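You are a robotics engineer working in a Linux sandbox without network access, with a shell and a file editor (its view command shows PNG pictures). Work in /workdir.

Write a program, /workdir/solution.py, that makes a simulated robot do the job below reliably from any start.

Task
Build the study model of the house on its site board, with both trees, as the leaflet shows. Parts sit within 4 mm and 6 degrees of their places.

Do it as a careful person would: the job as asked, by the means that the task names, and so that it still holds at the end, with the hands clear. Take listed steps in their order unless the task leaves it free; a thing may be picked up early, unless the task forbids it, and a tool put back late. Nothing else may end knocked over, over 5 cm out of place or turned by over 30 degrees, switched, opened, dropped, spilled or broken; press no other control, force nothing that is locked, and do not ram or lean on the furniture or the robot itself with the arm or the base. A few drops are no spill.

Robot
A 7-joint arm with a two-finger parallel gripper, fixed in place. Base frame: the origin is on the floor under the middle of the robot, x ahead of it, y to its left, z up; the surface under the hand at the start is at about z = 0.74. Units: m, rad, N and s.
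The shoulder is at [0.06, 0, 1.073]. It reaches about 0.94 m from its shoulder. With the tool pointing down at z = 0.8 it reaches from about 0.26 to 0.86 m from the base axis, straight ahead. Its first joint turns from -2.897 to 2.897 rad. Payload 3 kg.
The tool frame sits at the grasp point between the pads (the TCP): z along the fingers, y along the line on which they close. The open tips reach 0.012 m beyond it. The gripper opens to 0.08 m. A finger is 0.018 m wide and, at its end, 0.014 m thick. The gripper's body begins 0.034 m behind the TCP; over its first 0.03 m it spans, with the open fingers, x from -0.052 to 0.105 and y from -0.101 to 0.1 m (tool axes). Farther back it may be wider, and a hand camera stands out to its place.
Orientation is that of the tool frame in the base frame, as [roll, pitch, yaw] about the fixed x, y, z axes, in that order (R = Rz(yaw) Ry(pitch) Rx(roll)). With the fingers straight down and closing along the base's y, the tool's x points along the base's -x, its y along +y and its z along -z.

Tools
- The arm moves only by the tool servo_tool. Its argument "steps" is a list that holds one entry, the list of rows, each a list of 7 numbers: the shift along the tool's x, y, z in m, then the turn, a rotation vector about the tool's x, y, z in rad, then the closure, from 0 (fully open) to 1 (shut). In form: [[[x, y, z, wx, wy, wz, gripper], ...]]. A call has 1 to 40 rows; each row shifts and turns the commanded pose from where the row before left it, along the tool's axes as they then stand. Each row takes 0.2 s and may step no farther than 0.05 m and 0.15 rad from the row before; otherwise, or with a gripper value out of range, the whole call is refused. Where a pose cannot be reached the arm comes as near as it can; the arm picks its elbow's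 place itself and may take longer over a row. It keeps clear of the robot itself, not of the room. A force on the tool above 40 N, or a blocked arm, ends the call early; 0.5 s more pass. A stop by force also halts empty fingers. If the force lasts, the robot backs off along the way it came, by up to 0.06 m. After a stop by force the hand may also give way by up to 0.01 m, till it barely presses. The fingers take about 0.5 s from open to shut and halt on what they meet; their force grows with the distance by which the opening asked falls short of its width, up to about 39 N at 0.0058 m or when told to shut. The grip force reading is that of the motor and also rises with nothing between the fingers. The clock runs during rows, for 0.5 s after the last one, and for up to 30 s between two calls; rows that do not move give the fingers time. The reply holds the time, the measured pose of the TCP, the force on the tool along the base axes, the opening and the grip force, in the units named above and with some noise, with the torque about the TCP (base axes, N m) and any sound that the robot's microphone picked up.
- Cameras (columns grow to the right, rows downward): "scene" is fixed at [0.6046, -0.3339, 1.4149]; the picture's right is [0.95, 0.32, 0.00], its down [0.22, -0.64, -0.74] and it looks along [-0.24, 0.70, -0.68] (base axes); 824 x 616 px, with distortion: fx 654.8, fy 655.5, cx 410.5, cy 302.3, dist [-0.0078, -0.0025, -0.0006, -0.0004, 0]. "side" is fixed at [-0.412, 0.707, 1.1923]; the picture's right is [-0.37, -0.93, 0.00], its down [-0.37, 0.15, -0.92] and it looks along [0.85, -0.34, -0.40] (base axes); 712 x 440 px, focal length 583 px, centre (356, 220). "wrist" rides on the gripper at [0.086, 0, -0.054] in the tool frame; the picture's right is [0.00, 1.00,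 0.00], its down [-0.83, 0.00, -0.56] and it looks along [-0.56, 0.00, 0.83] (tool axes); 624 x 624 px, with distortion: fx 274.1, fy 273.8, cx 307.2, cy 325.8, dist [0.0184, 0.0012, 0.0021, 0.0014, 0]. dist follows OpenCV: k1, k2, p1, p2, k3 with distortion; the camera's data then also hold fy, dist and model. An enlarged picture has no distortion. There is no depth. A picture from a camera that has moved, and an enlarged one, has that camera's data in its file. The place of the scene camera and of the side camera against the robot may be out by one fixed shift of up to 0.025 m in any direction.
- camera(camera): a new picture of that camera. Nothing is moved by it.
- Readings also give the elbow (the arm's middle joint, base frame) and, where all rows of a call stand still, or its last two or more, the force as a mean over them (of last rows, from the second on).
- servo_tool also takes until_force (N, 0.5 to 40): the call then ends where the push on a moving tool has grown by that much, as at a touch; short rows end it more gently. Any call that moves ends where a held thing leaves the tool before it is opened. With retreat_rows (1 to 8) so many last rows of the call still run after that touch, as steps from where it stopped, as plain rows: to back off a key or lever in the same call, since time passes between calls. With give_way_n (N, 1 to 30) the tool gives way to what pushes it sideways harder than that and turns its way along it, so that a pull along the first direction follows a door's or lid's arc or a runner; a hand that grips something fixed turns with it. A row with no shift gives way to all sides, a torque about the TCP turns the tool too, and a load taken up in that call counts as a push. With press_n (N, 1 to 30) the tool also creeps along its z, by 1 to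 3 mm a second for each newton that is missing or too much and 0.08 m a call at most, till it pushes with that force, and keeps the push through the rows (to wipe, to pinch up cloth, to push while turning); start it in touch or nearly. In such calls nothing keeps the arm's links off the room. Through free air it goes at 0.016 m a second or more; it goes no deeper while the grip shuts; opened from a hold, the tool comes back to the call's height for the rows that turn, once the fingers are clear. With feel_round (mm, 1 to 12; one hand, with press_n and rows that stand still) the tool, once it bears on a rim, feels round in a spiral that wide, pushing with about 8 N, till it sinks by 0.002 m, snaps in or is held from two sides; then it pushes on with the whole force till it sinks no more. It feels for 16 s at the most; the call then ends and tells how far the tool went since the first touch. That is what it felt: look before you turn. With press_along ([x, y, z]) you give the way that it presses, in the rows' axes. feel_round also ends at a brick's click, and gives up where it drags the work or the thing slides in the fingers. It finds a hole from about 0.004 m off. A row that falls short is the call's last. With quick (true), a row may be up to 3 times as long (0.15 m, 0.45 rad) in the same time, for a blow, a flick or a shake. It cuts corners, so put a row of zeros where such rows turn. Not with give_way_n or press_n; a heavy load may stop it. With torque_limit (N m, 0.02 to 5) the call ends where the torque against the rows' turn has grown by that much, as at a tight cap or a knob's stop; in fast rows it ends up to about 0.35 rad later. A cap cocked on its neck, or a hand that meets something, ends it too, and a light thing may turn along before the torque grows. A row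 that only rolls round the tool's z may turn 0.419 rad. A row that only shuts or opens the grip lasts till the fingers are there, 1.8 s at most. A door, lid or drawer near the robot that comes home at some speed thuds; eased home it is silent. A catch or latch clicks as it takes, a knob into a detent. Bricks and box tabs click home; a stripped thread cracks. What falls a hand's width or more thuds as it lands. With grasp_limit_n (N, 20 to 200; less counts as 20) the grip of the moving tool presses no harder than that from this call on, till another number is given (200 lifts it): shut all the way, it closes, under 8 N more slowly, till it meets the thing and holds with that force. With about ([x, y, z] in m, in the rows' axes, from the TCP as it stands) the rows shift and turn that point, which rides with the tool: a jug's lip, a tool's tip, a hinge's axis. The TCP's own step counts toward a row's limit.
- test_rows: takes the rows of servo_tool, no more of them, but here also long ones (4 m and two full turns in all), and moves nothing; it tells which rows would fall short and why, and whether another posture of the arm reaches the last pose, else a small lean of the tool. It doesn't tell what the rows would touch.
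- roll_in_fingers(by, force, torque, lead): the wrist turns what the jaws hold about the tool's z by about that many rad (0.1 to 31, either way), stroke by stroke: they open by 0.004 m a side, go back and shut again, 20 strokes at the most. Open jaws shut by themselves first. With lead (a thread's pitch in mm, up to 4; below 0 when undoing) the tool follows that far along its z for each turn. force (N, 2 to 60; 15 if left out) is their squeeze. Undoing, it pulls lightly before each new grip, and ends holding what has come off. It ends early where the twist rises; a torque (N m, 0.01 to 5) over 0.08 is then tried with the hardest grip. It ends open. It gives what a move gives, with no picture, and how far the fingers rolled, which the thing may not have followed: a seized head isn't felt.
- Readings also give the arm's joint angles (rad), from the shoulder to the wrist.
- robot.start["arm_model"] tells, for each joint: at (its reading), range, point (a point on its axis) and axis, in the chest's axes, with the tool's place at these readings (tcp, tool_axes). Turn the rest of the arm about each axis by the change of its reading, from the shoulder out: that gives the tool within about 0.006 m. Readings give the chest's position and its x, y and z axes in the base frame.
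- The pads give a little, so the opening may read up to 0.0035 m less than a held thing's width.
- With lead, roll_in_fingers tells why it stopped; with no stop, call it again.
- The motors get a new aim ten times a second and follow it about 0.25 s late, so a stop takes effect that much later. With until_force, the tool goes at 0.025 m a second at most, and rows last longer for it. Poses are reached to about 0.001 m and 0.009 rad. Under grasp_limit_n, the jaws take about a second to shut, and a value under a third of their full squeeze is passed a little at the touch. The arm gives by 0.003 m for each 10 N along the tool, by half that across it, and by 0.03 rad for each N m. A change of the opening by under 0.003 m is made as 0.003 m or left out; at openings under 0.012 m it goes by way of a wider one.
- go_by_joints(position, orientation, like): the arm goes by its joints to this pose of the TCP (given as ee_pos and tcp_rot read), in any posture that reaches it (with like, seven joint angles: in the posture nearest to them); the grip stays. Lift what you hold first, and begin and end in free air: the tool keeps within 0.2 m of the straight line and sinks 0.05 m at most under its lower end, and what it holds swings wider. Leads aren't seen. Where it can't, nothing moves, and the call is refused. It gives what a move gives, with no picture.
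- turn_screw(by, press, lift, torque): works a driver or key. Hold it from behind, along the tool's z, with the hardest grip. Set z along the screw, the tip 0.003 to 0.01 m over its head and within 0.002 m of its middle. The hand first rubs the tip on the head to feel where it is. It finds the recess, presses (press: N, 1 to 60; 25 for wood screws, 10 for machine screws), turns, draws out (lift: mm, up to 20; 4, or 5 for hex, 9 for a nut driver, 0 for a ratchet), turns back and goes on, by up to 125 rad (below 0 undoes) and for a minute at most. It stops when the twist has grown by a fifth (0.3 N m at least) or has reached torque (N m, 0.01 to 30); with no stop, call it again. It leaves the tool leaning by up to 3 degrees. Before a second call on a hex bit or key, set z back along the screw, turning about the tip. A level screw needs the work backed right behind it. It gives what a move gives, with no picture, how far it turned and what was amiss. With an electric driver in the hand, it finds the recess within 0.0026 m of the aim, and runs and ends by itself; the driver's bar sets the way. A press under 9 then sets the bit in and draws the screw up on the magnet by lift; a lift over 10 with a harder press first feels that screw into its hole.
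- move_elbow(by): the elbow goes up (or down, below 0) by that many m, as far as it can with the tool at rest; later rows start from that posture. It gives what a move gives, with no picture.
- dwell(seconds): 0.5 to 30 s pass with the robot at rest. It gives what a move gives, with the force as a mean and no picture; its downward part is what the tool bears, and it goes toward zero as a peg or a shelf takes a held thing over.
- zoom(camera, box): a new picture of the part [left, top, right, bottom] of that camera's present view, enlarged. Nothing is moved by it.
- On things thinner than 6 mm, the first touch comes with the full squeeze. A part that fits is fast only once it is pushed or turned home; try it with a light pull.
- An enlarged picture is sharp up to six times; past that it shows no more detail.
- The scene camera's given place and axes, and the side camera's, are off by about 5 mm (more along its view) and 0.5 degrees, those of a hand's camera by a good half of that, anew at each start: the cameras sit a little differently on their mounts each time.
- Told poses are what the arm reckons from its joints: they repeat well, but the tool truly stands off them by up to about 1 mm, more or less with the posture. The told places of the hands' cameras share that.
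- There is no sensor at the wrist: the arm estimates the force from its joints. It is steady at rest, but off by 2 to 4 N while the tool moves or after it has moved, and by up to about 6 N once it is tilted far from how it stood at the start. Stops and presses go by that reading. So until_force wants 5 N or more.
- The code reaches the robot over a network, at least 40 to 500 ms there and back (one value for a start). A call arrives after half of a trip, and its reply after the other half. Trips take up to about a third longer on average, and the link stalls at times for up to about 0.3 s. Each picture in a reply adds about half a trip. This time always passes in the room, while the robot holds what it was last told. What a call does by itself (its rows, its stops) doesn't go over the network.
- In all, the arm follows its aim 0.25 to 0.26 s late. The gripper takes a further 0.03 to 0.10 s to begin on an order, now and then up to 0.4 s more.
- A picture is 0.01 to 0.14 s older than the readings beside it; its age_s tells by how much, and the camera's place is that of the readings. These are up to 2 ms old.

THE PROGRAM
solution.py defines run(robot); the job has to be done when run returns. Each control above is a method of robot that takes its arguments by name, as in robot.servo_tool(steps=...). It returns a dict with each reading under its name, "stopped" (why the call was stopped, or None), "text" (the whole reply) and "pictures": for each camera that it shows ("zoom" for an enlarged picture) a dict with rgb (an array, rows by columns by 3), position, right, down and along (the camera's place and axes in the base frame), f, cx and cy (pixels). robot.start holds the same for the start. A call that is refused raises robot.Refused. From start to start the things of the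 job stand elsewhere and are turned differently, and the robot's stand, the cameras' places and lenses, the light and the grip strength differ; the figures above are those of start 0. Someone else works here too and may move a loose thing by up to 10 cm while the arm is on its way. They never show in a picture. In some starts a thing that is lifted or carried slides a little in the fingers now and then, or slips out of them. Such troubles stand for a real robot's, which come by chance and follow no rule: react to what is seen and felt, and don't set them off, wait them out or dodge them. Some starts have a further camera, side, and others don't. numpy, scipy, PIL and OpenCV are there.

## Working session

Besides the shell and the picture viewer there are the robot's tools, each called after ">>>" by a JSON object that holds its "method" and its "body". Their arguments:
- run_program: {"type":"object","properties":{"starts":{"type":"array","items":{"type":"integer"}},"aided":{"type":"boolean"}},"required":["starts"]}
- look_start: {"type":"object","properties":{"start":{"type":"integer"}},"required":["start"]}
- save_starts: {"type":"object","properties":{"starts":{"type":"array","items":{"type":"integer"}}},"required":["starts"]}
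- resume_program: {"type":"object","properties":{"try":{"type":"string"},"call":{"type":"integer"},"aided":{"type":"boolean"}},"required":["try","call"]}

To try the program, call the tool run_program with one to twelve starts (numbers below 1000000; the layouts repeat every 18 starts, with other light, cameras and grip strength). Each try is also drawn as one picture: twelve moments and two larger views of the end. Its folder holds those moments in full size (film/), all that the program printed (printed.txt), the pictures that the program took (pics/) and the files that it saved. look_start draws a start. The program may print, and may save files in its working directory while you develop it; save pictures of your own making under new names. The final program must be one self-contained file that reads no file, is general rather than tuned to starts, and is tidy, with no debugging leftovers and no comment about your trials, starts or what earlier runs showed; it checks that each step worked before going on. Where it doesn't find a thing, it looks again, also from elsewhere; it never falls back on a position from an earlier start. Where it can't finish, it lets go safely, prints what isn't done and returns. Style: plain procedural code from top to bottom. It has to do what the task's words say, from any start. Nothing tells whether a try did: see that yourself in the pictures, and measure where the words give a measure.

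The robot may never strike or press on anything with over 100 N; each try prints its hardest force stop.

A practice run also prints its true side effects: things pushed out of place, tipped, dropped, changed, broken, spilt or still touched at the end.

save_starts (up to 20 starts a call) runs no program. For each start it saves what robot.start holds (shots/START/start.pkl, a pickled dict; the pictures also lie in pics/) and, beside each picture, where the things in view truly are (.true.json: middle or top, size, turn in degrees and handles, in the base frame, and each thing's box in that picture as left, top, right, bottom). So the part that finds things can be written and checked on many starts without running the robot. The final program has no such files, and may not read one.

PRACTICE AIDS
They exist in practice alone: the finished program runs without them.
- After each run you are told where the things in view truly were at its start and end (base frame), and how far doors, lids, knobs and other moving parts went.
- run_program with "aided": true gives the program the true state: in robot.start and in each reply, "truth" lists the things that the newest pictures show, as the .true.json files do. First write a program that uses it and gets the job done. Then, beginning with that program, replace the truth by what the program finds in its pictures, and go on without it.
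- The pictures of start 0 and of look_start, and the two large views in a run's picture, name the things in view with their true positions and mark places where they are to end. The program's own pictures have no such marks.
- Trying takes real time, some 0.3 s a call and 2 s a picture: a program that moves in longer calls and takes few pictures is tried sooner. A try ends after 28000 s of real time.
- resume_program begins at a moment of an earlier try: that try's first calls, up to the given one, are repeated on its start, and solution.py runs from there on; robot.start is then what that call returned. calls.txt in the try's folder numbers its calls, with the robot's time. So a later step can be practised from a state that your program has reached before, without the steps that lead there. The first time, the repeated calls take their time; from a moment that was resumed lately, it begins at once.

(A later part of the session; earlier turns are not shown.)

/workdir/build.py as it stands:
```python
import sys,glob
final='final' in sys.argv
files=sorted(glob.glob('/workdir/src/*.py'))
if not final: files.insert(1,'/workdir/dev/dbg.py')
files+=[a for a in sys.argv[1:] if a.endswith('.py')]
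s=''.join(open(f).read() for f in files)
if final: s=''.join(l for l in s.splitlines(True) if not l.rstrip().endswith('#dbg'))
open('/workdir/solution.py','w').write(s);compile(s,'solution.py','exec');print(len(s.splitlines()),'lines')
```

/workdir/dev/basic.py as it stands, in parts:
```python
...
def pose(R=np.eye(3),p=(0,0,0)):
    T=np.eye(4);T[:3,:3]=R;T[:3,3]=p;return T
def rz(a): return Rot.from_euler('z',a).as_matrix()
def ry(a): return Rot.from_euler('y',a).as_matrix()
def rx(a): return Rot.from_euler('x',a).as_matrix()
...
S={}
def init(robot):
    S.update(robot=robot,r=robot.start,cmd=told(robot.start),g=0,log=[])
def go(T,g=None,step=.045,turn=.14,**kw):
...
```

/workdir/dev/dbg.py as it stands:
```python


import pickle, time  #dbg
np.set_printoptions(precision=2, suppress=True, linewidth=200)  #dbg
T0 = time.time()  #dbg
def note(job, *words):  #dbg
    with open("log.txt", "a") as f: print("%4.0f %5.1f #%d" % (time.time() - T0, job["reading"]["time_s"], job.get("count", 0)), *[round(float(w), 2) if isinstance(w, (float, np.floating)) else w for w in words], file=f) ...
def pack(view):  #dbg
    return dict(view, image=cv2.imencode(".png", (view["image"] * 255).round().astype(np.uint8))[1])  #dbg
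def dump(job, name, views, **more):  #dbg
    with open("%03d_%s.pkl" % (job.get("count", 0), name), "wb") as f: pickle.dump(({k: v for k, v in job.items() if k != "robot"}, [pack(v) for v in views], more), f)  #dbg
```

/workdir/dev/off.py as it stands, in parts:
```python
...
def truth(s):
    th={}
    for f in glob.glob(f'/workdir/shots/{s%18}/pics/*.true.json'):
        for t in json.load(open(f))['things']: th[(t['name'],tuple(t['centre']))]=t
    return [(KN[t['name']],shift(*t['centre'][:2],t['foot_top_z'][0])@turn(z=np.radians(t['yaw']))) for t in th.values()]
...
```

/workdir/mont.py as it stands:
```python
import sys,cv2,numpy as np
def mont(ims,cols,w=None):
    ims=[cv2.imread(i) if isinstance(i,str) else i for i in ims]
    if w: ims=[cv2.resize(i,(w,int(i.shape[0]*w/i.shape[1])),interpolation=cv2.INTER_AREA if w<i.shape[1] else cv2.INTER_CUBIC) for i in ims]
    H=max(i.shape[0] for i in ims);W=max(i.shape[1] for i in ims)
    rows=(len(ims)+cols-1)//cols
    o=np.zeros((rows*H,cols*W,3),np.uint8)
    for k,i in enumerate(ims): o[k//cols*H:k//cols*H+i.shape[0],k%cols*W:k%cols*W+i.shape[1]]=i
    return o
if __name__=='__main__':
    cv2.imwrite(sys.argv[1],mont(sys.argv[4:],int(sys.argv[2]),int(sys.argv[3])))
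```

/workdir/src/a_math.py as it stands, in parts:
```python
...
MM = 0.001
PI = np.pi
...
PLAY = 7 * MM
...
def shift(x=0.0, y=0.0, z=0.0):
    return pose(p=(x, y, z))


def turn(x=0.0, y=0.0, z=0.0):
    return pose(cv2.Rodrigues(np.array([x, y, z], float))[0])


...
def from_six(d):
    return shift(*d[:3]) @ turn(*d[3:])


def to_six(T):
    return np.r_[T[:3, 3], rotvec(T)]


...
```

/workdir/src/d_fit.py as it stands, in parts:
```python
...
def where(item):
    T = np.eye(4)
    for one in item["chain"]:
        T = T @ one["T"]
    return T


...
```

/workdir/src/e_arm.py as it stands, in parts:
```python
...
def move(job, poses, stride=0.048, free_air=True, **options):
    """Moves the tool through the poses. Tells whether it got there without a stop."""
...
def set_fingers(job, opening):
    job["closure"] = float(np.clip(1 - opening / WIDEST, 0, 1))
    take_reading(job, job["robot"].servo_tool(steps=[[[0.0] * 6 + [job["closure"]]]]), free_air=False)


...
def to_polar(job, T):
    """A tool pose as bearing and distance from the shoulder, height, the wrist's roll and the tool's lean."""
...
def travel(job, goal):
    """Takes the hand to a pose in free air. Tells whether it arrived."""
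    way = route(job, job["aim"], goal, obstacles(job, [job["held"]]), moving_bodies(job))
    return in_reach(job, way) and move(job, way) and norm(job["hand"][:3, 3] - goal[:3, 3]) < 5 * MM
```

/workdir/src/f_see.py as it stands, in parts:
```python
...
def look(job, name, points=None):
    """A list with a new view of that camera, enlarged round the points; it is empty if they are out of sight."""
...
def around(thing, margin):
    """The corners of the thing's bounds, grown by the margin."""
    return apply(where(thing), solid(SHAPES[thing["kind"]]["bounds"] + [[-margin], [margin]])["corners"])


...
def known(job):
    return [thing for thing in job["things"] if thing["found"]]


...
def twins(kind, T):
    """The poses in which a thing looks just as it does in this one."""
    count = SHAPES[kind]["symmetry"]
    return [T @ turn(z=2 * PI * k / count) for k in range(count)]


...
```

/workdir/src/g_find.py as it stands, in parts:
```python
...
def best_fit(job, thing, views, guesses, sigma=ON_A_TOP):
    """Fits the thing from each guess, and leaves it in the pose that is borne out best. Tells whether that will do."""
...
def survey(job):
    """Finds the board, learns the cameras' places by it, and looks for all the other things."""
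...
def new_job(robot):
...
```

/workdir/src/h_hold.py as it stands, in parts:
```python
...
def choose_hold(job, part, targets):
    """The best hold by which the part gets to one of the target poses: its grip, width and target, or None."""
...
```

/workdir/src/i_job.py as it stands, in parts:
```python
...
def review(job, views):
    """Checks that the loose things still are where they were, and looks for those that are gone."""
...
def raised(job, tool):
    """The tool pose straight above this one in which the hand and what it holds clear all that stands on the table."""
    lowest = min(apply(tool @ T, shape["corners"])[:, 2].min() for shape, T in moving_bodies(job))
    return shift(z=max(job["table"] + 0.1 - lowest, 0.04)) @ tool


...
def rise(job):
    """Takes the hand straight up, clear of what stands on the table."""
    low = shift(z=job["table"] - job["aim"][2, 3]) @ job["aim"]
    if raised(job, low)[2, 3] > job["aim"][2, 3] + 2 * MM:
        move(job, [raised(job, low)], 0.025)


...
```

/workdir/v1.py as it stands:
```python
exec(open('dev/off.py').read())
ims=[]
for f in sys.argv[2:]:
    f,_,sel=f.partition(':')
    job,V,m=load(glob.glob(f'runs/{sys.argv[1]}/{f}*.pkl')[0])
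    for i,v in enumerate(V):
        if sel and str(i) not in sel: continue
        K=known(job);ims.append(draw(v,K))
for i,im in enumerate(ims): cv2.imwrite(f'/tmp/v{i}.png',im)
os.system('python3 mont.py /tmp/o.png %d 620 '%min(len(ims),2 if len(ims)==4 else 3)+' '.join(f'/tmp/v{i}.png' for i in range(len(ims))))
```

```bash
cd /workdir && ./lg 015_start10 | grep -E "#31[3-8] " | cut -c1-220; ls runs/015_start10/film; ls runs/015_start10/pics | tail -5; ls runs/015_start10/pics | wc -l; grep -n -E " 12(8[0-9]|9[0-6])\.[0-9] s" runs/015_start10/calls.txt | cut -d: -f2 | tr '\n' ';'; python3 v1.py 015_start10 318 320
```

```text
1371 1261.7 #313 gauge [-0.63 0.5 14.97 19.01 2.79 2.03] board [0.13 0.01 0.07] hand [-0.27 -0.18 -0.28 -0.2 -0.43 -0.42] [0.92 0. 0.97 0.98]
1375 1266.3 #313 lower 14.97 left 9.1 2.4:[-0.05 0.14 -2.57] F0 4.8:[0.15 -0.06 -4.97] F0 7.3:[0.25 0.04 -5.47] F4 9.7:[0.05 -0.16 -5.87] F8
1376 1267.3 #313 === step 6 column 2
1378 1268.7 #313 hold column 1 1 0.19 at [0.29 1.61 58.65] w 12.0 pick [0.64 -0.25 0.01 -0.05] put [0.68 -3.04 0. -0.06]
1385 1275.9 #314 grip [0.95] [0.95 0.75] [-0.65 -0.25 0.63 -2.37 14.64 -14.6 ]
1385 1275.9 #314 hold column 1 1 0.04 at [0.26 0.66 58.07] w 12.0 pick [0.68 -3.04 -0. -0.06] put [0.68 -3.04 0. -0.01]
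1388 1277.9 #315 grip [0.95] [0.95 0.71] [0.06 -0.26 0.24 -1.7 5.72 -14.43]
1392 1282.5 #315 lower 2.08 left 0.28 4.1:[0.2 0.2 -1.8] F4
1393 1285.6 #315 === step 6 column 3
1394 1286.4 #315 hold column 2 3 0.25 at [0. 0. 57.45] w 12.0 pick [0.68 -3.05 -0. -0. ] put [0.64 -0.26 -0. 0. ]
1398 1290.7 #318 fit column [0.98] [0.48 679.38 ..]
1399 1294.0 #318 closed 3.4 7.6 [3.0, 1.9, -0.2] [6.89 -20.53 -27.02 45.38 24.4 17.15]
1401 1295.6 #318 === step 6 column 4
1402 1296.4 #318 hold column 2 3 0.25 at [0. 0. 57.45] w 12.0 pick [0.68 -3.03 -0. -0. ] put [0.64 -0.26 -0. 0. ]
00_0s.png
01_72s.png
02_105s.png
03_163s.png
04_230s.png
05_350s.png
06_482s.png
07_696s.png
08_818s.png
09_1007s.png
10_1177s.png
11_1403s.png
987_zoom.png
992_zoom.json
992_zoom.png
993_zoom.json
993_zoom.png
686
1240 1281.1 s servo_tool;1241 1282.5 s servo_tool;1242 1283.2 s servo_tool;1243 1284.2 s servo_tool;1244 1285.6 s servo_tool;1245 1286.4 s servo_tool;1246 1286.5 s test_rows;1247 1286.6 s test_rows;1248 1287.4 s servo_tool;1249 1287.5 s test_rows;1250 1289.1 s servo_tool;1251 1289.2 s zoom;1252 1289.3 s zoom;1253 1290.7 s servo_tool;1254 1290.8 s zoom;1255 1292.8 s servo_tool;1256 1294.0 s servo_tool;1257 1294.8 s servo_tool;1258 1295.6 s servo_tool;1259 1296.4 s servo_tool;1260 1296.5 s test_rows;1261 1296.6 s test_rows;
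```

View /tmp/o.png

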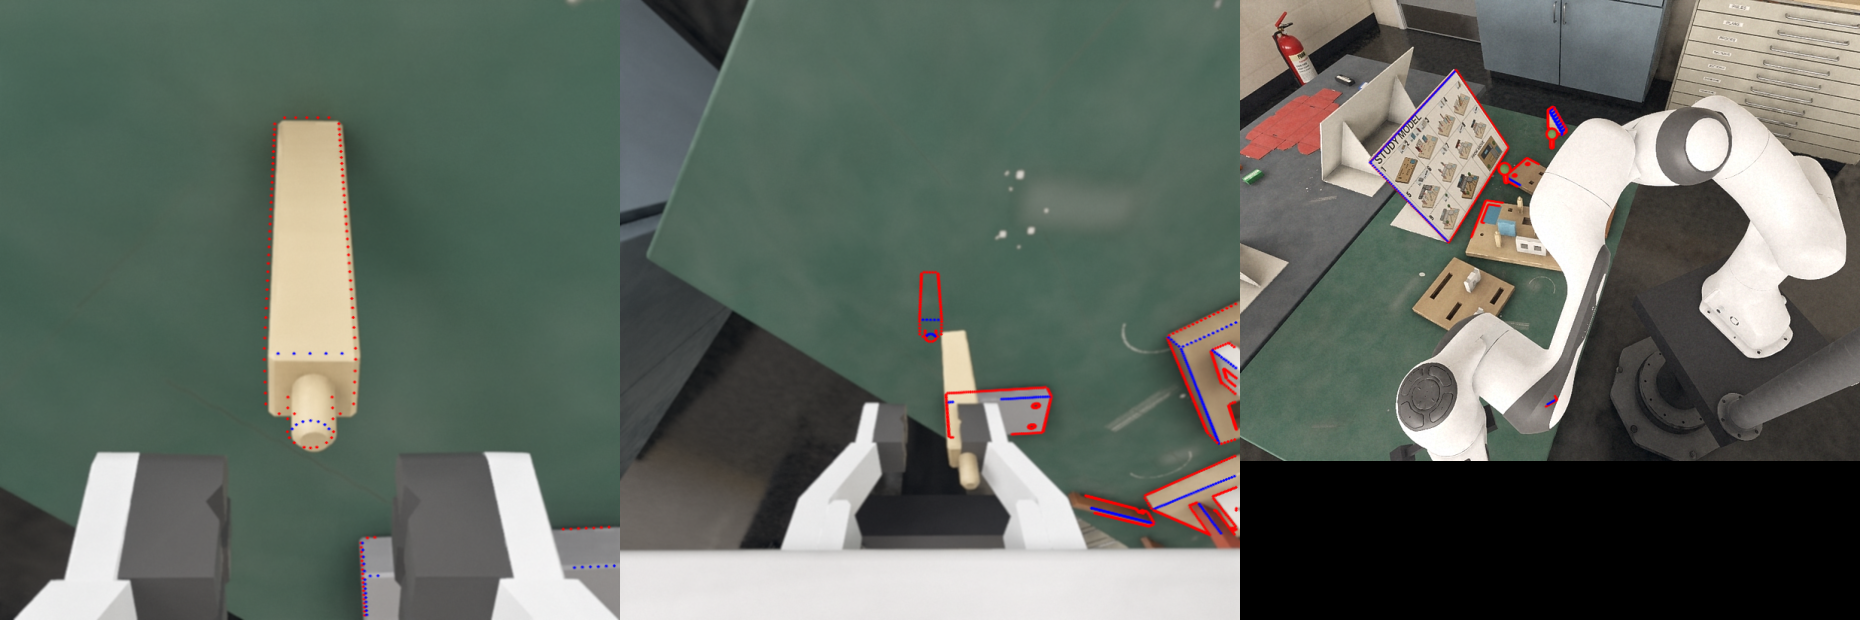

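```bash
cd /workdir && cat dev/basic.py > solution.py && cat >> solution.py <<'EOF'
def run(robot):
    init(robot)
    print(robot.start['text'][:600])
    r=robot.servo_tool(steps=[[[0,0,0,0,0,0,1.0]]]);print(r['text'][:900])
    robot.camera(camera='wrist')
EOF
```

```text
(no output)
```

>>> {"method": "resume_program", "body": {"try": "015_start10", "call": 1255}}

```text
start 10: the program ran to its end; ended at 1294 s after 2 calls; force stops 2, the hardest at 551 N; side effects: am column0 is still touched; picture: runs/016_start10/film.png
truly, at the start (base frame, m): site board middle [0.452, 0.407, 0.749], turned 55.0 degrees; window wall middle [0.38, 0.66, 0.778], turned -52.0 degrees; red wall middle [0.299, 0.649, 0.778], turned -52.0 degrees; blue wall middle [0.296, 0.54, 0.778], turned -52.0 degrees; model column middle [0.576, 0.287, 0.782], turned -61.0 degrees; model column middle [0.6, 0.243, 0.782], turned -61.0 degrees; model column middle [0.624, 0.314, 0.782], turned -61.0 degrees; model column middle [0.648, 0.27, 0.782], turned -61.0 degrees; model staircase middle [0.846, 0.124, 0.778], turned 24.0 degrees; long floor slab middle [0.707, 0.027, 0.746], turned -136.0 degrees; terrace slab middle [0.064, 0.533, 0.746], turned 94.0 degrees; notched wall middle [0.351, 0.583, 0.772], turned -52.0 degrees; notched wall middle [0.244, 0.606, 0.772], turned -52.0 degrees; roof beam middle [0.254, 0.323, 0.748], turned -26.0 degrees; roof beam middle [0.405, 0.153, 0.748], turned -42.0 degrees; roof slab middle [0.562, 0.148, 0.757], turned 120.0 degrees
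truly, at the end (base frame, m): site board middle [0.452, 0.407, 0.749], turned 55.0 degrees; window wall middle [0.382, 0.411, 0.78], turned -125.0 degrees; red wall middle [0.357, 0.351, 0.784], turned -35.0 degrees; blue wall middle [0.465, 0.449, 0.78], turned -125.0 degrees; model column middle [-0.019, 0.688, 0.804], turned 4.0 degrees; model column middle [0.526, 0.387, 0.784], turned 55.0 degrees; model column middle [0.405, 0.385, 0.784], turned 56.0 degrees; model column middle [0.438, 0.485, 0.784], turned 56.0 degrees; model staircase middle [0.846, 0.124, 0.778], turned 24.0 degrees; long floor slab middle [0.707, 0.027, 0.746], turned -136.0 degrees; terrace slab middle [0.064, 0.533, 0.746], turned 94.0 degrees; notched wall middle [0.351, 0.583, 0.772], turned -52.0 degrees; notched wall middle [0.244, 0.606, 0.772], turned -52.0 degrees; roof beam middle [0.254, 0.323, 0.748], turned -26.0 degrees; roof beam middle [0.405, 0.153, 0.748], turned -42.0 degrees; roof slab middle [0.562, 0.148, 0.757], turned 120.0 degrees
time_s: 1292.8
ee_pos: [0.0005, 0.6789, 0.7979]
tcp_rot: [-3.138, -0.002, 1.55]
contact_force: [0.5, 1.2, 0.7]
wrist_torque: [-0.21, 0.26, -0.06]
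opening: 0.0195
gripper_force: 0.1
joint angles: [0.949, 1.056, 0.878, 1.595, -0.948, 0.963, -2.536]
elbow: [0.184, 0.2821, 1.1831]
joints allow a turn about the tool's z of: [5.411, -1.222]
chest position: [-0.0, -0.0, 1.0729]
chest axes: [[1.0, 0.0, 0.0], [0.0, 1.0, 0.0], [0.0, 0.0, 1.0]]
stops so far: 1, the hardest at 45 N
time_s: 1294.0
ee_pos: [-0.0202, 0.6869, 0.8244]
tcp_rot: [-3.096, -0.024, 1.532]
contact_force: [3.0, 1.9, -1.7]
mean force: [-0.4, 0.82, 2.91]
wrist_torque: [-0.33, 0.28, 0.04]
opening: 0.0034
gripper_force: 21.9
joint angles: [0.951, 1.037, 0.916, 1.59, -0.913, 0.962, -2.52]
elbow: [0.1789, 0.28, 1.1908]
joints allow a turn about the tool's z of: [5.411, -1.222]
chest position: [0.0004, 0.0004, 1.0729]
chest axes: [[1.0, -0.0001, -0.0004], [0.0001, 1.0, -0.0004], [0.0004, 0.0004, 1.0]]
stops so far: 2, the hardest at 551 N
stopped in row 1: the force on the tool passed its limit at 551 N (the readings are from after the stop); the commanded pose is now the measured one
```

```bash
cd /workdir; ./lg 015_start17 | awk '/=== step 16/{exit} 1' | grep -E "===|lower|closed|confirm" | sed -E 's/^ *[0-9]+ [0-9.]+ //; s/(lower [0-9.]+ left [-0-9.]+).* ([0-9.]+:\[[^]]*\] F[-0-9]+)$/\1 \2/' | cut -c1-100
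```

```text
#19 === step 0 blue wall 1
#22 closed 12.0 21.8 [0.0, -1.4, -0.3] [0.53 0.57 0.4 -0.41 -0. 1.8 ]
#30 lower 14.8 left 0.15 16.8:[0.16 -0.2 -14.65] F3
#32 confirm 0 True [0.99 0.98] [0.01 0.17 0.81]
#32 === step 1 red wall 1
#35 closed 12.0 22.8 [0.6, -0.4, 0.9] [0.92 0.47 -0.3 -0.41 -3. -4.06]
#43 lower 14.82 left 0.34 16.8:[-0.04 -0.13 -14.48] F4
#45 confirm 1 True [0.95 0.99] [0.01 -0.31 2.52]
#45 === step 2 window wall 1
#48 closed 12.0 22.2 [0.4, 0.9, -0.3] [0.58 -0.01 -0.6 -0.6 5. 1.21]
#62 lower 15.02 left 0.21 17.0:[0.1 -0.57 -14.81] F3
#64 confirm 2 True [0.99 0.89] [0.2 -0.08 2.62]
#64 === step 3 column 1
#67 closed 11.5 21.7 [0.5, -1.0, 0.0] [-0.27 -0.84 -0.75 -1.59 0. -1.83]
#81 lower 15.07 left -0.02 17.1:[0.2 -0.15 -15.09] F4
#83 confirm 3 True [0.93 0.98] [-0.19 -0.08 -13.2 ]
#83 === step 4 column 1
#86 closed 11.5 22.6 [-0.3, 0.1, 1.7] [-0.51 -0.95 -0.65 -3.59 2. -0.81]
#97 lower 15.51 left 0.09 17.5:[0.33 -0.06 -15.42] F4
#99 confirm 4 True [0.94 0.94] [-0.04 0.11 -1.01]
#99 === step 5 column 1
#102 closed 11.5 21.9 [1.4, 1.5, 3.2] [-0.34 -0.7 -0.65 -3.59 -2.01 3.07]
#113 lower 15.75 left 0.03 17.7:[0.07 -0.24 -15.72] F6
#115 confirm 5 True [0.95 0.89] [-0. 0.24 2.74]
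#115 === step 6 column 1
#118 closed 12.0 22.1 [1.0, -0.2, -1.1] [-0.73 0.62 0.95 0.59 2. 3.61]
#126 lower 14.87 left -0.0 16.9:[-0.05 -0.5 -14.87] F7
#128 confirm 6 True [0.95 0.87] [0.24 0.14 5.93]
#128 === step 7 staircase 1
#131 closed 26.0 22.5 [0.3, 0.3, -0.4] [-0.32 0.25 0.64 -1.59 -2. 4.72]
#142 lower 14.47 left -0.31 16.5:[-0.12 -0.11 -14.79] F2
#144 confirm 7 True [0.98 0.93] [-0.05 -0.06 -0.71]
#144 === step 8 long slab 1
#147 closed 55.6 22.7 [-0.9, -0.7, -0.6] [-0.74 0.32 1. 1.59 2. 0.6 ]
#155 lower 14.7 left 0.14 16.7:[0.55 -0.33 -14.55] F5
#157 confirm 8 True [0.96 0.99] [-0.29 -0.15 1.14]
#157 === step 9 terrace slab 1
#160 closed 55.4 21.8 [0.0, 0.9, 0.4] [1.19 0.1 0.1 3.59 2. 0.96]
#169 lower 15.1 left 0.2 17.1:[0.41 -0.05 -14.9 ] F3
#171 confirm 9 True [0.97 1. ] [0.62 -0.32 -3.74]
#171 === step 10 notched wall 1
#174 closed 11.7 22.0 [0.9, 1.2, 1.0] [-0.2 0.02 -0.89 0.59 -2. -2.06]
#179 lower 15.68 left 1.22 17.7:[0.69 0.01 -14.45] F9
#181 confirm 10 True [0.81 1. ] [0.05 -0.11 3.61]
#181 === step 11 notched wall 1
#184 closed 11.7 22.0 [-1.2, 0.5, -1.1] [0.73 -0.05 -0.59 -0.59 4. -0.59]
#189 lower 15.45 left 1.0 17.5:[0.41 0.05 -14.45] F2
#191 confirm 11 True [0.81 1. ] [-0.37 0.02 1.5 ]
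#191 === step 12 beam 1
#194 closed 9.6 21.8 [-1.5, 0.4, -0.2] [0.05 -0.45 -0.7 0.59 -2. 1.22]
#205 lower 15.58 left 0.99 17.6:[0.77 -0.17 -14.59] F8
#207 confirm 12 True [0.95 0.99] [0.21 -0.11 -4. ]
#207 === step 13 beam 1
#210 closed 9.6 22.3 [0.2, 1.1, -1.6] [0.17 -0.32 0.25 -1.87 0.2 1.03]
#222 lower 15.03 left 0.75 17.0:[0.14 -0.17 -14.28] F8
#224 confirm 13 True [0.96 0.82] [0.2 -0.23 -5.54]
#224 === step 14 roof 1
#227 closed 55.5 21.8 [-0.5, 1.4, 0.5] [0.77 0.31 -0.06 -1.59 3. -1.89]
#235 lower 14.48 left 0.66 16.5:[0.31 0.17 -13.82] F8
#237 confirm 14 True [0.97 0.91] [0.59 0.25 -5.13]
#237 === step 15 tree 1
#240 closed 33.8 22.1 [0.6, 1.6, 1.4] [-0.68 0.33 0.08 3.05 -0.11 -4.12]
#254 lower 14.85 left 0.09 16.9:[0.13 0.39 -14.76] F4
#256 confirm 15 True [0.68 0.79] [-0.07 -0.02 -0.14]
```

```bash
cd /workdir && cat > dev/cyc.py <<'EOF'
def run(robot):
    init(robot);rng=np.random.default_rng(1);op=[]
    T0=S['cmd'].copy();O=1-.019/.08;S['g']=O
    for i in range(120):
        if M==0: r=robot.servo_tool(steps=[[[0,0,0,0,0,0,1.0]]])
        if M==1: r=robot.servo_tool(steps=[[[0,0,0,0,0,0,1.0]]],grasp_limit_n=20)
        if M==2: r=robot.servo_tool(steps=[[[0,0,0,0,0,0,1-.009/.08]]])
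        op.append((r['opening']*1000,r['gripper_force']))
        if r['stopped'] or r['opening']<.009: print(i,r['stopped'],r['opening']);break
        r=robot.servo_tool(steps=[[[0,0,0,0,0,0,O]]])
        if r['stopped']: print('open',i,r['stopped']);break
        go(T0@pose(rz(rng.normal()*.008)@rx(rng.normal()*.004),rng.normal(size=3)*.0007))
    op=np.array(op);print(M,len(op),np.unique(op[:,0].round(1),return_counts=True),op[:,1].mean(),r['time_s']-robot.start['time_s'])
EOF
(cat dev/basic.py; echo M=0; cat dev/cyc.py) > solution.py
```

```text
(no output)
```

>>> {"method": "resume_program", "body": {"try": "015_start10", "call": 1255}}

```text
start 10: the program ran to its end; ended at 1294 s after 1 calls; force stops 1, the hardest at 551 N; side effects: am column0 is still touched; picture: runs/017_start10/film.png
truly, at the start (base frame, m): site board middle [0.452, 0.407, 0.749], turned 55.0 degrees; window wall middle [0.38, 0.66, 0.778], turned -52.0 degrees; red wall middle [0.299, 0.649, 0.778], turned -52.0 degrees; blue wall middle [0.296, 0.54, 0.778], turned -52.0 degrees; model column middle [0.576, 0.287, 0.782], turned -61.0 degrees; model column middle [0.6, 0.243, 0.782], turned -61.0 degrees; model column middle [0.624, 0.314, 0.782], turned -61.0 degrees; model column middle [0.648, 0.27, 0.782], turned -61.0 degrees; model staircase middle [0.846, 0.124, 0.778], turned 24.0 degrees; long floor slab middle [0.707, 0.027, 0.746], turned -136.0 degrees; terrace slab middle [0.064, 0.533, 0.746], turned 94.0 degrees; notched wall middle [0.351, 0.583, 0.772], turned -52.0 degrees; notched wall middle [0.244, 0.606, 0.772], turned -52.0 degrees; roof beam middle [0.254, 0.323, 0.748], turned -26.0 degrees; roof beam middle [0.405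, 0.153, 0.748], turned -42.0 degrees; roof slab middle [0.562, 0.148, 0.757], turned 120.0 degrees
truly, at the end (base frame, m): site board middle [0.452, 0.407, 0.749], turned 55.0 degrees; window wall middle [0.382, 0.411, 0.78], turned -125.0 degrees; red wall middle [0.357, 0.351, 0.784], turned -35.0 degrees; blue wall middle [0.465, 0.449, 0.78], turned -125.0 degrees; model column middle [-0.016, 0.687, 0.802], turned 4.0 degrees; model column middle [0.526, 0.387, 0.784], turned 55.0 degrees; model column middle [0.405, 0.385, 0.784], turned 56.0 degrees; model column middle [0.438, 0.485, 0.784], turned 56.0 degrees; model staircase middle [0.846, 0.124, 0.778], turned 24.0 degrees; long floor slab middle [0.707, 0.027, 0.746], turned -136.0 degrees; terrace slab middle [0.064, 0.533, 0.746], turned 94.0 degrees; notched wall middle [0.351, 0.583, 0.772], turned -52.0 degrees; notched wall middle [0.244, 0.606, 0.772], turned -52.0 degrees; roof beam middle [0.254, 0.323, 0.748], turned -26.0 degrees; roof beam middle [0.405, 0.153, 0.748], turned -42.0 degrees; roof slab middle [0.562, 0.148, 0.757], turned 120.0 degrees
0 stopped in row 1: the force on the tool passed its limit at 551 N (the readings are from after the stop); the commanded pose is now the measured one 0.0034
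0 1 (array([3.4]), array([1])) 21.9 1.2000000000000455
```

```bash
cd /workdir && (cat dev/basic.py; echo M=1; cat dev/cyc.py) > solution.py
```

```text
(no output)
```

>>> {"method": "resume_program", "body": {"try": "015_start10", "call": 1255}}

```text
start 10: the program ran to its end; ended at 1294 s after 1 calls; force stops 1, the hardest at 551 N; side effects: am column0 is still touched; picture: runs/018_start10/film.png
truly, at the start (base frame, m): site board middle [0.452, 0.407, 0.749], turned 55.0 degrees; window wall middle [0.38, 0.66, 0.778], turned -52.0 degrees; red wall middle [0.299, 0.649, 0.778], turned -52.0 degrees; blue wall middle [0.296, 0.54, 0.778], turned -52.0 degrees; model column middle [0.576, 0.287, 0.782], turned -61.0 degrees; model column middle [0.6, 0.243, 0.782], turned -61.0 degrees; model column middle [0.624, 0.314, 0.782], turned -61.0 degrees; model column middle [0.648, 0.27, 0.782], turned -61.0 degrees; model staircase middle [0.846, 0.124, 0.778], turned 24.0 degrees; long floor slab middle [0.707, 0.027, 0.746], turned -136.0 degrees; terrace slab middle [0.064, 0.533, 0.746], turned 94.0 degrees; notched wall middle [0.351, 0.583, 0.772], turned -52.0 degrees; notched wall middle [0.244, 0.606, 0.772], turned -52.0 degrees; roof beam middle [0.254, 0.323, 0.748], turned -26.0 degrees; roof beam middle [0.405, 0.153, 0.748], turned -42.0 degrees; roof slab middle [0.562, 0.148, 0.757], turned 120.0 degrees
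truly, at the end (base frame, m): site board middle [0.452, 0.407, 0.749], turned 55.0 degrees; window wall middle [0.382, 0.411, 0.78], turned -125.0 degrees; red wall middle [0.357, 0.351, 0.784], turned -35.0 degrees; blue wall middle [0.465, 0.449, 0.78], turned -125.0 degrees; model column middle [-0.016, 0.687, 0.802], turned 4.0 degrees; model column middle [0.526, 0.387, 0.784], turned 55.0 degrees; model column middle [0.405, 0.385, 0.784], turned 56.0 degrees; model column middle [0.438, 0.485, 0.784], turned 56.0 degrees; model staircase middle [0.846, 0.124, 0.778], turned 24.0 degrees; long floor slab middle [0.707, 0.027, 0.746], turned -136.0 degrees; terrace slab middle [0.064, 0.533, 0.746], turned 94.0 degrees; notched wall middle [0.351, 0.583, 0.772], turned -52.0 degrees; notched wall middle [0.244, 0.606, 0.772], turned -52.0 degrees; roof beam middle [0.254, 0.323, 0.748], turned -26.0 degrees; roof beam middle [0.405, 0.153, 0.748], turned -42.0 degrees; roof slab middle [0.562, 0.148, 0.757], turned 120.0 degrees
0 stopped in row 1: the force on the tool passed its limit at 551 N (the readings are from after the stop); the commanded pose is now the measured one 0.0034
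1 1 (array([3.4]), array([1])) 21.9 1.2000000000000455
```

```bash
cd /workdir && (cat dev/basic.py; echo M=2; cat dev/cyc.py) > solution.py
```

```text
(no output)
```

>>> {"method": "resume_program", "body": {"try": "015_start10", "call": 1255}}

```text
start 10: the program ran to its end; ended at 1510 s after 97 calls; force stops 1, the hardest at 410 N; side effects: am column0 is still touched; picture: runs/019_start10/film.png
truly, at the start (base frame, m): site board middle [0.452, 0.407, 0.749], turned 55.0 degrees; window wall middle [0.38, 0.66, 0.778], turned -52.0 degrees; red wall middle [0.299, 0.649, 0.778], turned -52.0 degrees; blue wall middle [0.296, 0.54, 0.778], turned -52.0 degrees; model column middle [0.576, 0.287, 0.782], turned -61.0 degrees; model column middle [0.6, 0.243, 0.782], turned -61.0 degrees; model column middle [0.624, 0.314, 0.782], turned -61.0 degrees; model column middle [0.648, 0.27, 0.782], turned -61.0 degrees; model staircase middle [0.846, 0.124, 0.778], turned 24.0 degrees; long floor slab middle [0.707, 0.027, 0.746], turned -136.0 degrees; terrace slab middle [0.064, 0.533, 0.746], turned 94.0 degrees; notched wall middle [0.351, 0.583, 0.772], turned -52.0 degrees; notched wall middle [0.244, 0.606, 0.772], turned -52.0 degrees; roof beam middle [0.254, 0.323, 0.748], turned -26.0 degrees; roof beam middle [0.405, 0.153, 0.748], turned -42.0 degrees; roof slab middle [0.562, 0.148, 0.757], turned 120.0 degrees
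truly, at the end (base frame, m): site board middle [0.452, 0.407, 0.749], turned 55.0 degrees; window wall middle [0.382, 0.411, 0.78], turned -125.0 degrees; red wall middle [0.357, 0.351, 0.784], turned -35.0 degrees; blue wall middle [0.465, 0.449, 0.78], turned -125.0 degrees; model column middle [-0.01, 0.682, 0.777], turned -4.0 degrees; model column middle [0.526, 0.387, 0.784], turned 55.0 degrees; model column middle [0.405, 0.385, 0.784], turned 56.0 degrees; model column middle [0.438, 0.485, 0.784], turned 56.0 degrees; model staircase middle [0.846, 0.124, 0.778], turned 24.0 degrees; long floor slab middle [0.707, 0.027, 0.746], turned -136.0 degrees; terrace slab middle [0.064, 0.533, 0.746], turned 94.0 degrees; notched wall middle [0.351, 0.583, 0.772], turned -52.0 degrees; notched wall middle [0.244, 0.606, 0.772], turned -52.0 degrees; roof beam middle [0.254, 0.323, 0.748], turned -26.0 degrees; roof beam middle [0.405, 0.153, 0.748], turned -42.0 degrees; roof slab middle [0.562, 0.148, 0.757], turned 120.0 degrees
32 stopped in row 1: the force on the tool passed its limit at 410 N (the readings are from after the stop); the commanded pose is now the measured one 0.0118
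2 33 (array([11.8, 12.1]), array([18, 15])) 4.506060606060607 216.79999999999995
```

```bash
cd /workdir && cat > dev/cyc.py <<'EOF'
def run(robot):
    init(robot);rng=np.random.default_rng(2);t0=time.time()
    T0=S['cmd'].copy();O=1-.019/.08;S['g']=O
    for name,dz,dx,pitch,n in CFG:
        op=[];T1=T0@pose(ry(pitch),[dx/1000,0,dz/1000])
        for i in range(n):
            go(T1@pose(rz(rng.normal()*.008)@rx(rng.normal()*.004)@ry(rng.normal()*.004),rng.normal(size=3)*.0005));p=np.array(S['r']['ee_pos'])
            r=robot.servo_tool(steps=[[[0,0,0,0,0,0,1.0]]])
            op.append((r['opening']*1000,r['gripper_force'],np.linalg.norm(r['ee_pos']-p)*1000))
            if r['stopped'] or r['opening']<.009: break
            r=robot.servo_tool(steps=[[[0,0,0,0,0,0,O]]])
            if r['stopped']: break
        op=np.array(op);print(name,len(op),*np.unique(op[:,0].round(1),return_counts=True),np.sort(op[:,2])[-3:],round(time.time()-t0),(r['stopped'] or '')[50:70])
        if len(op)<n: break
EOF
(cat dev/basic.py; echo "CFG=[('deep',8,0,0,120),('offset',2,5,0,120),('pitch',2,0,.26,120),('shallow',-6,0,0,120),('base',0,0,0,120)]"; cat dev/cyc.py) > solution.py
```

```text
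(no output)
```

>>> {"method": "resume_program", "body": {"try": "015_start10", "call": 1255}}

```text
start 10: the program ran to its end; ended at 1298 s after 5 calls; force stops 0; side effects: none; picture: runs/020_start10/film.png
truly, at the start (base frame, m): site board middle [0.452, 0.407, 0.749], turned 55.0 degrees; window wall middle [0.38, 0.66, 0.778], turned -52.0 degrees; red wall middle [0.299, 0.649, 0.778], turned -52.0 degrees; blue wall middle [0.296, 0.54, 0.778], turned -52.0 degrees; model column middle [0.576, 0.287, 0.782], turned -61.0 degrees; model column middle [0.6, 0.243, 0.782], turned -61.0 degrees; model column middle [0.624, 0.314, 0.782], turned -61.0 degrees; model column middle [0.648, 0.27, 0.782], turned -61.0 degrees; model staircase middle [0.846, 0.124, 0.778], turned 24.0 degrees; long floor slab middle [0.707, 0.027, 0.746], turned -136.0 degrees; terrace slab middle [0.064, 0.533, 0.746], turned 94.0 degrees; notched wall middle [0.351, 0.583, 0.772], turned -52.0 degrees; notched wall middle [0.244, 0.606, 0.772], turned -52.0 degrees; roof beam middle [0.254, 0.323, 0.748], turned -26.0 degrees; roof beam middle [0.405, 0.153, 0.748], turned -42.0 degrees; roof slab middle [0.562, 0.148, 0.757], turned 120.0 degrees
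truly, at the end (base frame, m): site board middle [0.452, 0.407, 0.749], turned 55.0 degrees; window wall middle [0.382, 0.411, 0.78], turned -125.0 degrees; red wall middle [0.357, 0.351, 0.784], turned -35.0 degrees; blue wall middle [0.465, 0.449, 0.78], turned -125.0 degrees; model column middle [0.095, 0.95, 0.746], turned -136.0 degrees; model column middle [0.526, 0.387, 0.784], turned 55.0 degrees; model column middle [0.405, 0.385, 0.784], turned 56.0 degrees; model column middle [0.438, 0.485, 0.784], turned 56.0 degrees; model staircase middle [0.846, 0.124, 0.778], turned 24.0 degrees; long floor slab middle [0.707, 0.027, 0.746], turned -136.0 degrees; terrace slab middle [0.064, 0.533, 0.746], turned 94.0 degrees; notched wall middle [0.351, 0.583, 0.772], turned -52.0 degrees; notched wall middle [0.244, 0.606, 0.772], turned -52.0 degrees; roof beam middle [0.254, 0.323, 0.748], turned -26.0 degrees; roof beam middle [0.405, 0.153, 0.748], turned -42.0 degrees; roof slab middle [0.562, 0.148, 0.757], turned 120.0 degrees
deep 2 [ 0.  12.1] [1 1] [0.3 0.6] 3
```

```bash
cd /workdir && cat > dev/run_cyc.py <<'EOF'


def run(robot):
    job = new_job(robot); survey(job); rng = np.random.default_rng(0); seen = set()
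    for part in known(job):
        kind = part["kind"]
        if kind not in ("column", "beam", "notched wall", "terrace slab", "staircase") or (kind in seen and kind != "column"): continue
        seen.add(kind)
        hold = choose_hold(job, part, [where(part)])
        set_fingers(job, hold["width"] + PLAY)
        ready = where(part) @ hold["grip"] @ shift(z=-0.035)
        travel(job, raised(job, ready)); move(job, [ready], 0.02)
        if not best_fit(job, part, look(job, "wrist", around(part, 0.01)), [where(part)]): rise(job); continue
        tool = where(part) @ hold["grip"]; op = []
        move(job, [tool], 0.01)
        for i in range(100 if kind == "column" else 60):
            move(job, [tool @ from_six(rng.normal(size=6) * [.0003, .0003, .0003, .004, .004, .008])]); p = job["hand"][:3, 3]
            set_fingers(job, 0); r = job["reading"]
            op.append((r["opening"] * 1000, norm(job["hand"][:3, 3] - p) * 1000))
            if r["stopped"] or r["opening"] < .008: break
            set_fingers(job, hold["width"] + PLAY); r = job["reading"]
            if r["stopped"]: break
        op = np.array(op); print(kind, len(op), *np.unique(op[:, 0].round(1), return_counts=True), np.sort(op[:, 1])[-2:], (r["stopped"] or "")[50:70])
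        set_fingers(job, hold["width"] + PLAY); move(job, [ready]); rise(job)
EOF
python3 build.py dev/run_cyc.py
```

```text
1565 lines
```

>>> {"method": "run_program", "body": {"starts": [10,0]}}

```text
start 10: the program ran to its end; ended at 616 s after 559 calls; force stops 3, the hardest at 399 N; side effects: none; picture: runs/021_start10/film.png
truly, at the start (base frame, m): site board middle [0.452, 0.407, 0.749], turned 55.0 degrees; window wall middle [0.38, 0.66, 0.778], turned -52.0 degrees; red wall middle [0.299, 0.649, 0.778], turned -52.0 degrees; blue wall middle [0.296, 0.54, 0.778], turned -52.0 degrees; model column middle [0.576, 0.287, 0.782], turned -61.0 degrees; model column middle [0.6, 0.243, 0.782], turned -61.0 degrees; model column middle [0.624, 0.314, 0.782], turned -61.0 degrees; model column middle [0.648, 0.27, 0.782], turned -61.0 degrees; model staircase middle [0.846, 0.124, 0.778], turned 24.0 degrees; long floor slab middle [0.707, 0.027, 0.746], turned -136.0 degrees; terrace slab middle [0.064, 0.533, 0.746], turned 94.0 degrees; notched wall middle [0.351, 0.583, 0.772], turned -52.0 degrees; notched wall middle [0.244, 0.606, 0.772], turned -52.0 degrees; roof beam middle [0.254, 0.323, 0.748], turned -26.0 degrees; roof beam middle [0.405, 0.153, 0.748], turned -42.0 degrees; roof slab middle [0.562, 0.148, 0.757], turned 120.0 degrees
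truly, at the end (base frame, m): site board middle [0.452, 0.407, 0.749], turned 55.0 degrees; window wall middle [0.379, 0.663, 0.778], turned -50.0 degrees; red wall middle [0.299, 0.651, 0.778], turned -51.0 degrees; blue wall middle [0.298, 0.542, 0.778], turned -51.0 degrees; model column middle [0.577, 0.384, 0.746], turned -53.0 degrees; model column middle [0.609, 0.249, 0.782], turned -71.0 degrees; model column middle [0.62, 0.315, 0.784], turned -59.0 degrees; model column middle [0.689, 0.281, 0.762], turned 121.0 degrees; model staircase middle [0.848, 0.125, 0.778], turned 25.0 degrees; long floor slab middle [0.707, 0.027, 0.746], turned -136.0 degrees; terrace slab middle [0.061, 0.533, 0.746], turned 94.0 degrees; notched wall middle [0.352, 0.585, 0.772], turned -50.0 degrees; notched wall middle [0.245, 0.606, 0.772], turned -51.0 degrees; roof beam middle [0.254, 0.323, 0.748], turned -26.0 degrees; roof beam middle [0.405, 0.153, 0.748], turned -42.0 degrees; roof slab middle [0.562, 0.148, 0.757], turned 120.0 degrees
column 4 [11.5 11.8] [2 2] [0.32 1.02]  limit at 40 N (the 
column 18 [11.5 11.8 12.1 15.5] [ 5  1 11  1] [ 0.79 30.8 ]  limit at 399 N (the
staircase 60 [26.] [60] [1.08 1.17] 
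terrace slab 60 [55.2 55.5] [47 13] [0.95 0.95] 
notched wall 8 [11.8] [8] [0.47 0.75]  limit at 52 N (the

start 0: the program ran to its end; ended at 696 s after 502 calls; force stops 6, the hardest at 552 N; side effects: am upper0 is still touched; picture: runs/021_start0/film.png
truly, at the start (base frame, m): site board middle [0.411, 0.438, 0.749], turned 139.0 degrees; window wall middle [0.241, 0.721, 0.778], turned -54.0 degrees; red wall middle [0.159, 0.715, 0.778], turned -54.0 degrees; blue wall middle [0.151, 0.606, 0.778], turned -54.0 degrees; model column middle [0.559, 0.31, 0.782], turned -47.0 degrees; model column middle [0.593, 0.274, 0.782], turned -47.0 degrees; model column middle [0.599, 0.348, 0.782], turned -47.0 degrees; model column middle [0.633, 0.312, 0.782], turned -47.0 degrees; model staircase middle [0.455, 0.181, 0.778], turned 23.0 degrees; long floor slab middle [0.584, 0.115, 0.746], turned 140.0 degrees; terrace slab middle [0.111, 0.489, 0.746], turned 142.0 degrees; notched wall middle [0.208, 0.646, 0.772], turned -54.0 degrees; notched wall middle [0.102, 0.674, 0.772], turned -54.0 degrees; roof beam middle [0.297, 0.222, 0.748], turned -50.0 degrees; roof beam middle [0.292, 0.325, 0.748], turned 112.0 degrees; roof slab middle [0.533, 0.042, 0.757], turned -45.0 degrees
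truly, at the end (base frame, m): site board middle [0.411, 0.438, 0.749], turned 139.0 degrees; window wall middle [0.253, 0.73, 0.778], turned -58.0 degrees; red wall middle [0.171, 0.728, 0.778], turned -58.0 degrees; blue wall middle [0.146, 0.612, 0.778], turned -58.0 degrees; model column middle [0.557, 0.333, 0.769], turned -18.0 degrees; model column middle [0.565, 0.315, 0.762], turned 129.0 degrees; model column middle [0.948, 0.644, 0.749], turned 0.0 degrees; model column middle [0.826, 0.569, 0.746], turned -176.0 degrees; model staircase middle [0.451, 0.18, 0.778], turned 23.0 degrees; long floor slab middle [0.584, 0.115, 0.746], turned 140.0 degrees; terrace slab middle [0.111, 0.49, 0.746], turned 142.0 degrees; notched wall middle [0.286, 0.327, 0.829], turned -67.0 degrees; notched wall middle [0.106, 0.688, 0.772], turned -58.0 degrees; roof beam middle [0.297, 0.222, 0.748], turned -50.0 degrees; roof beam middle [0.294, 0.326, 0.748], turned 112.0 degrees; roof slab middle [0.533, 0.042, 0.757], turned -45.0 degrees
column 8 [11.2 11.5 12.  13.2] [1 1 5 1] [ 0.55 44.2 ]  limit at 552 N (the
staircase 60 [26.] [60] [1.12 1.12] 
terrace slab 60 [55.2] [60] [0.85 0.88] 
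notched wall 2 [ 4.2 11.5] [1 1] [ 0.33 14.17]  limit at 324 N (the
beam 1 [4.2] [1] [0.3]
```

```bash
cd /workdir && python3 - <<'EOF'
exec(open('dev/off.py').read())
B={s:[round(float(x),3) for x in [T for k,T in truth(s) if k=='site board'][0][:2,3]] for s in range(18)}
open('dev/layouts.py','w').write('\n\nBOARDS=%r\ndef layout(job): return min(BOARDS,key=lambda s:norm(where(job["board"])[:2,3]-BOARDS[s]))\n'%B)
EOF
cat > dev/run_cyc.py <<'EOF'


VAR = {0: dict(top=0), 5: dict(top=-5), 8: dict(top=6, steps=(3, 0, -3)), 10: dict(top=6, play=.016), 13: dict(top=6, pitch=.26), 17: dict(top=14)}
def run(robot):
    job = new_job(robot); survey(job); rng = np.random.default_rng(0); v = VAR[layout(job)]; print(v)
    for part in sorted(known(job), key=lambda t: t["kind"] != "column"):
        kind = part["kind"]
        if kind not in ("column", "notched wall", "red wall"): continue
        grip = shift(z=((52 if kind == "notched wall" else 64) - v["top"]) * MM) @ turn(y=PI + v.get("pitch", 0))
        pick = lambda: min((T @ grip for T in twins(kind, where(part))), key=lambda T: abs(to_polar(job, T)[3] + .78))
        wide = .012 + v.get("play", PLAY)
        set_fingers(job, wide)
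        travel(job, raised(job, pick() @ shift(z=-0.035))); review(job, look(job, "wrist"))
        if not part["found"]: continue
        ready = pick() @ shift(z=-0.035); move(job, [ready], 0.02)
        if not best_fit(job, part, look(job, "wrist", around(part, 0.01)), [where(part)]): rise(job); continue
        tool = pick(); op = []
        move(job, [tool], 0.01)
        for i in range(40):
            move(job, [tool @ from_six(rng.normal(size=6) * [.0003, .0003, .0003, .004, .004, .008])]); p = job["hand"]
            for stage in v.get("steps", ()) + (-12,):
                set_fingers(job, .012 + stage * MM); r = job["reading"]
                if r["stopped"]: break
            op.append((r["opening"] * 1000, norm(job["hand"][:3, 3] - p[:3, 3]) * 1000))
            if r["stopped"] or r["opening"] < .008: break
            stage = "open"; set_fingers(job, wide); r = job["reading"]
            if r["stopped"]: break
        op = np.array(op); print(kind, len(op), *np.unique(op[:, 0].round(1), return_counts=True), *([stage, (r["stopped"] or "")[60:65], to_six(inv(p) @ job["hand"])[:3].round(3) * 1000] if len(op) < 40 else []))
        if len(op) < 40: look(job, "wrist", around(part, 0.03))
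        set_fingers(job, 0.03); move(job, [ready]); rise(job)
EOF
python3 build.py dev/layouts.py dev/run_cyc.py
```

```text
1575 lines
```

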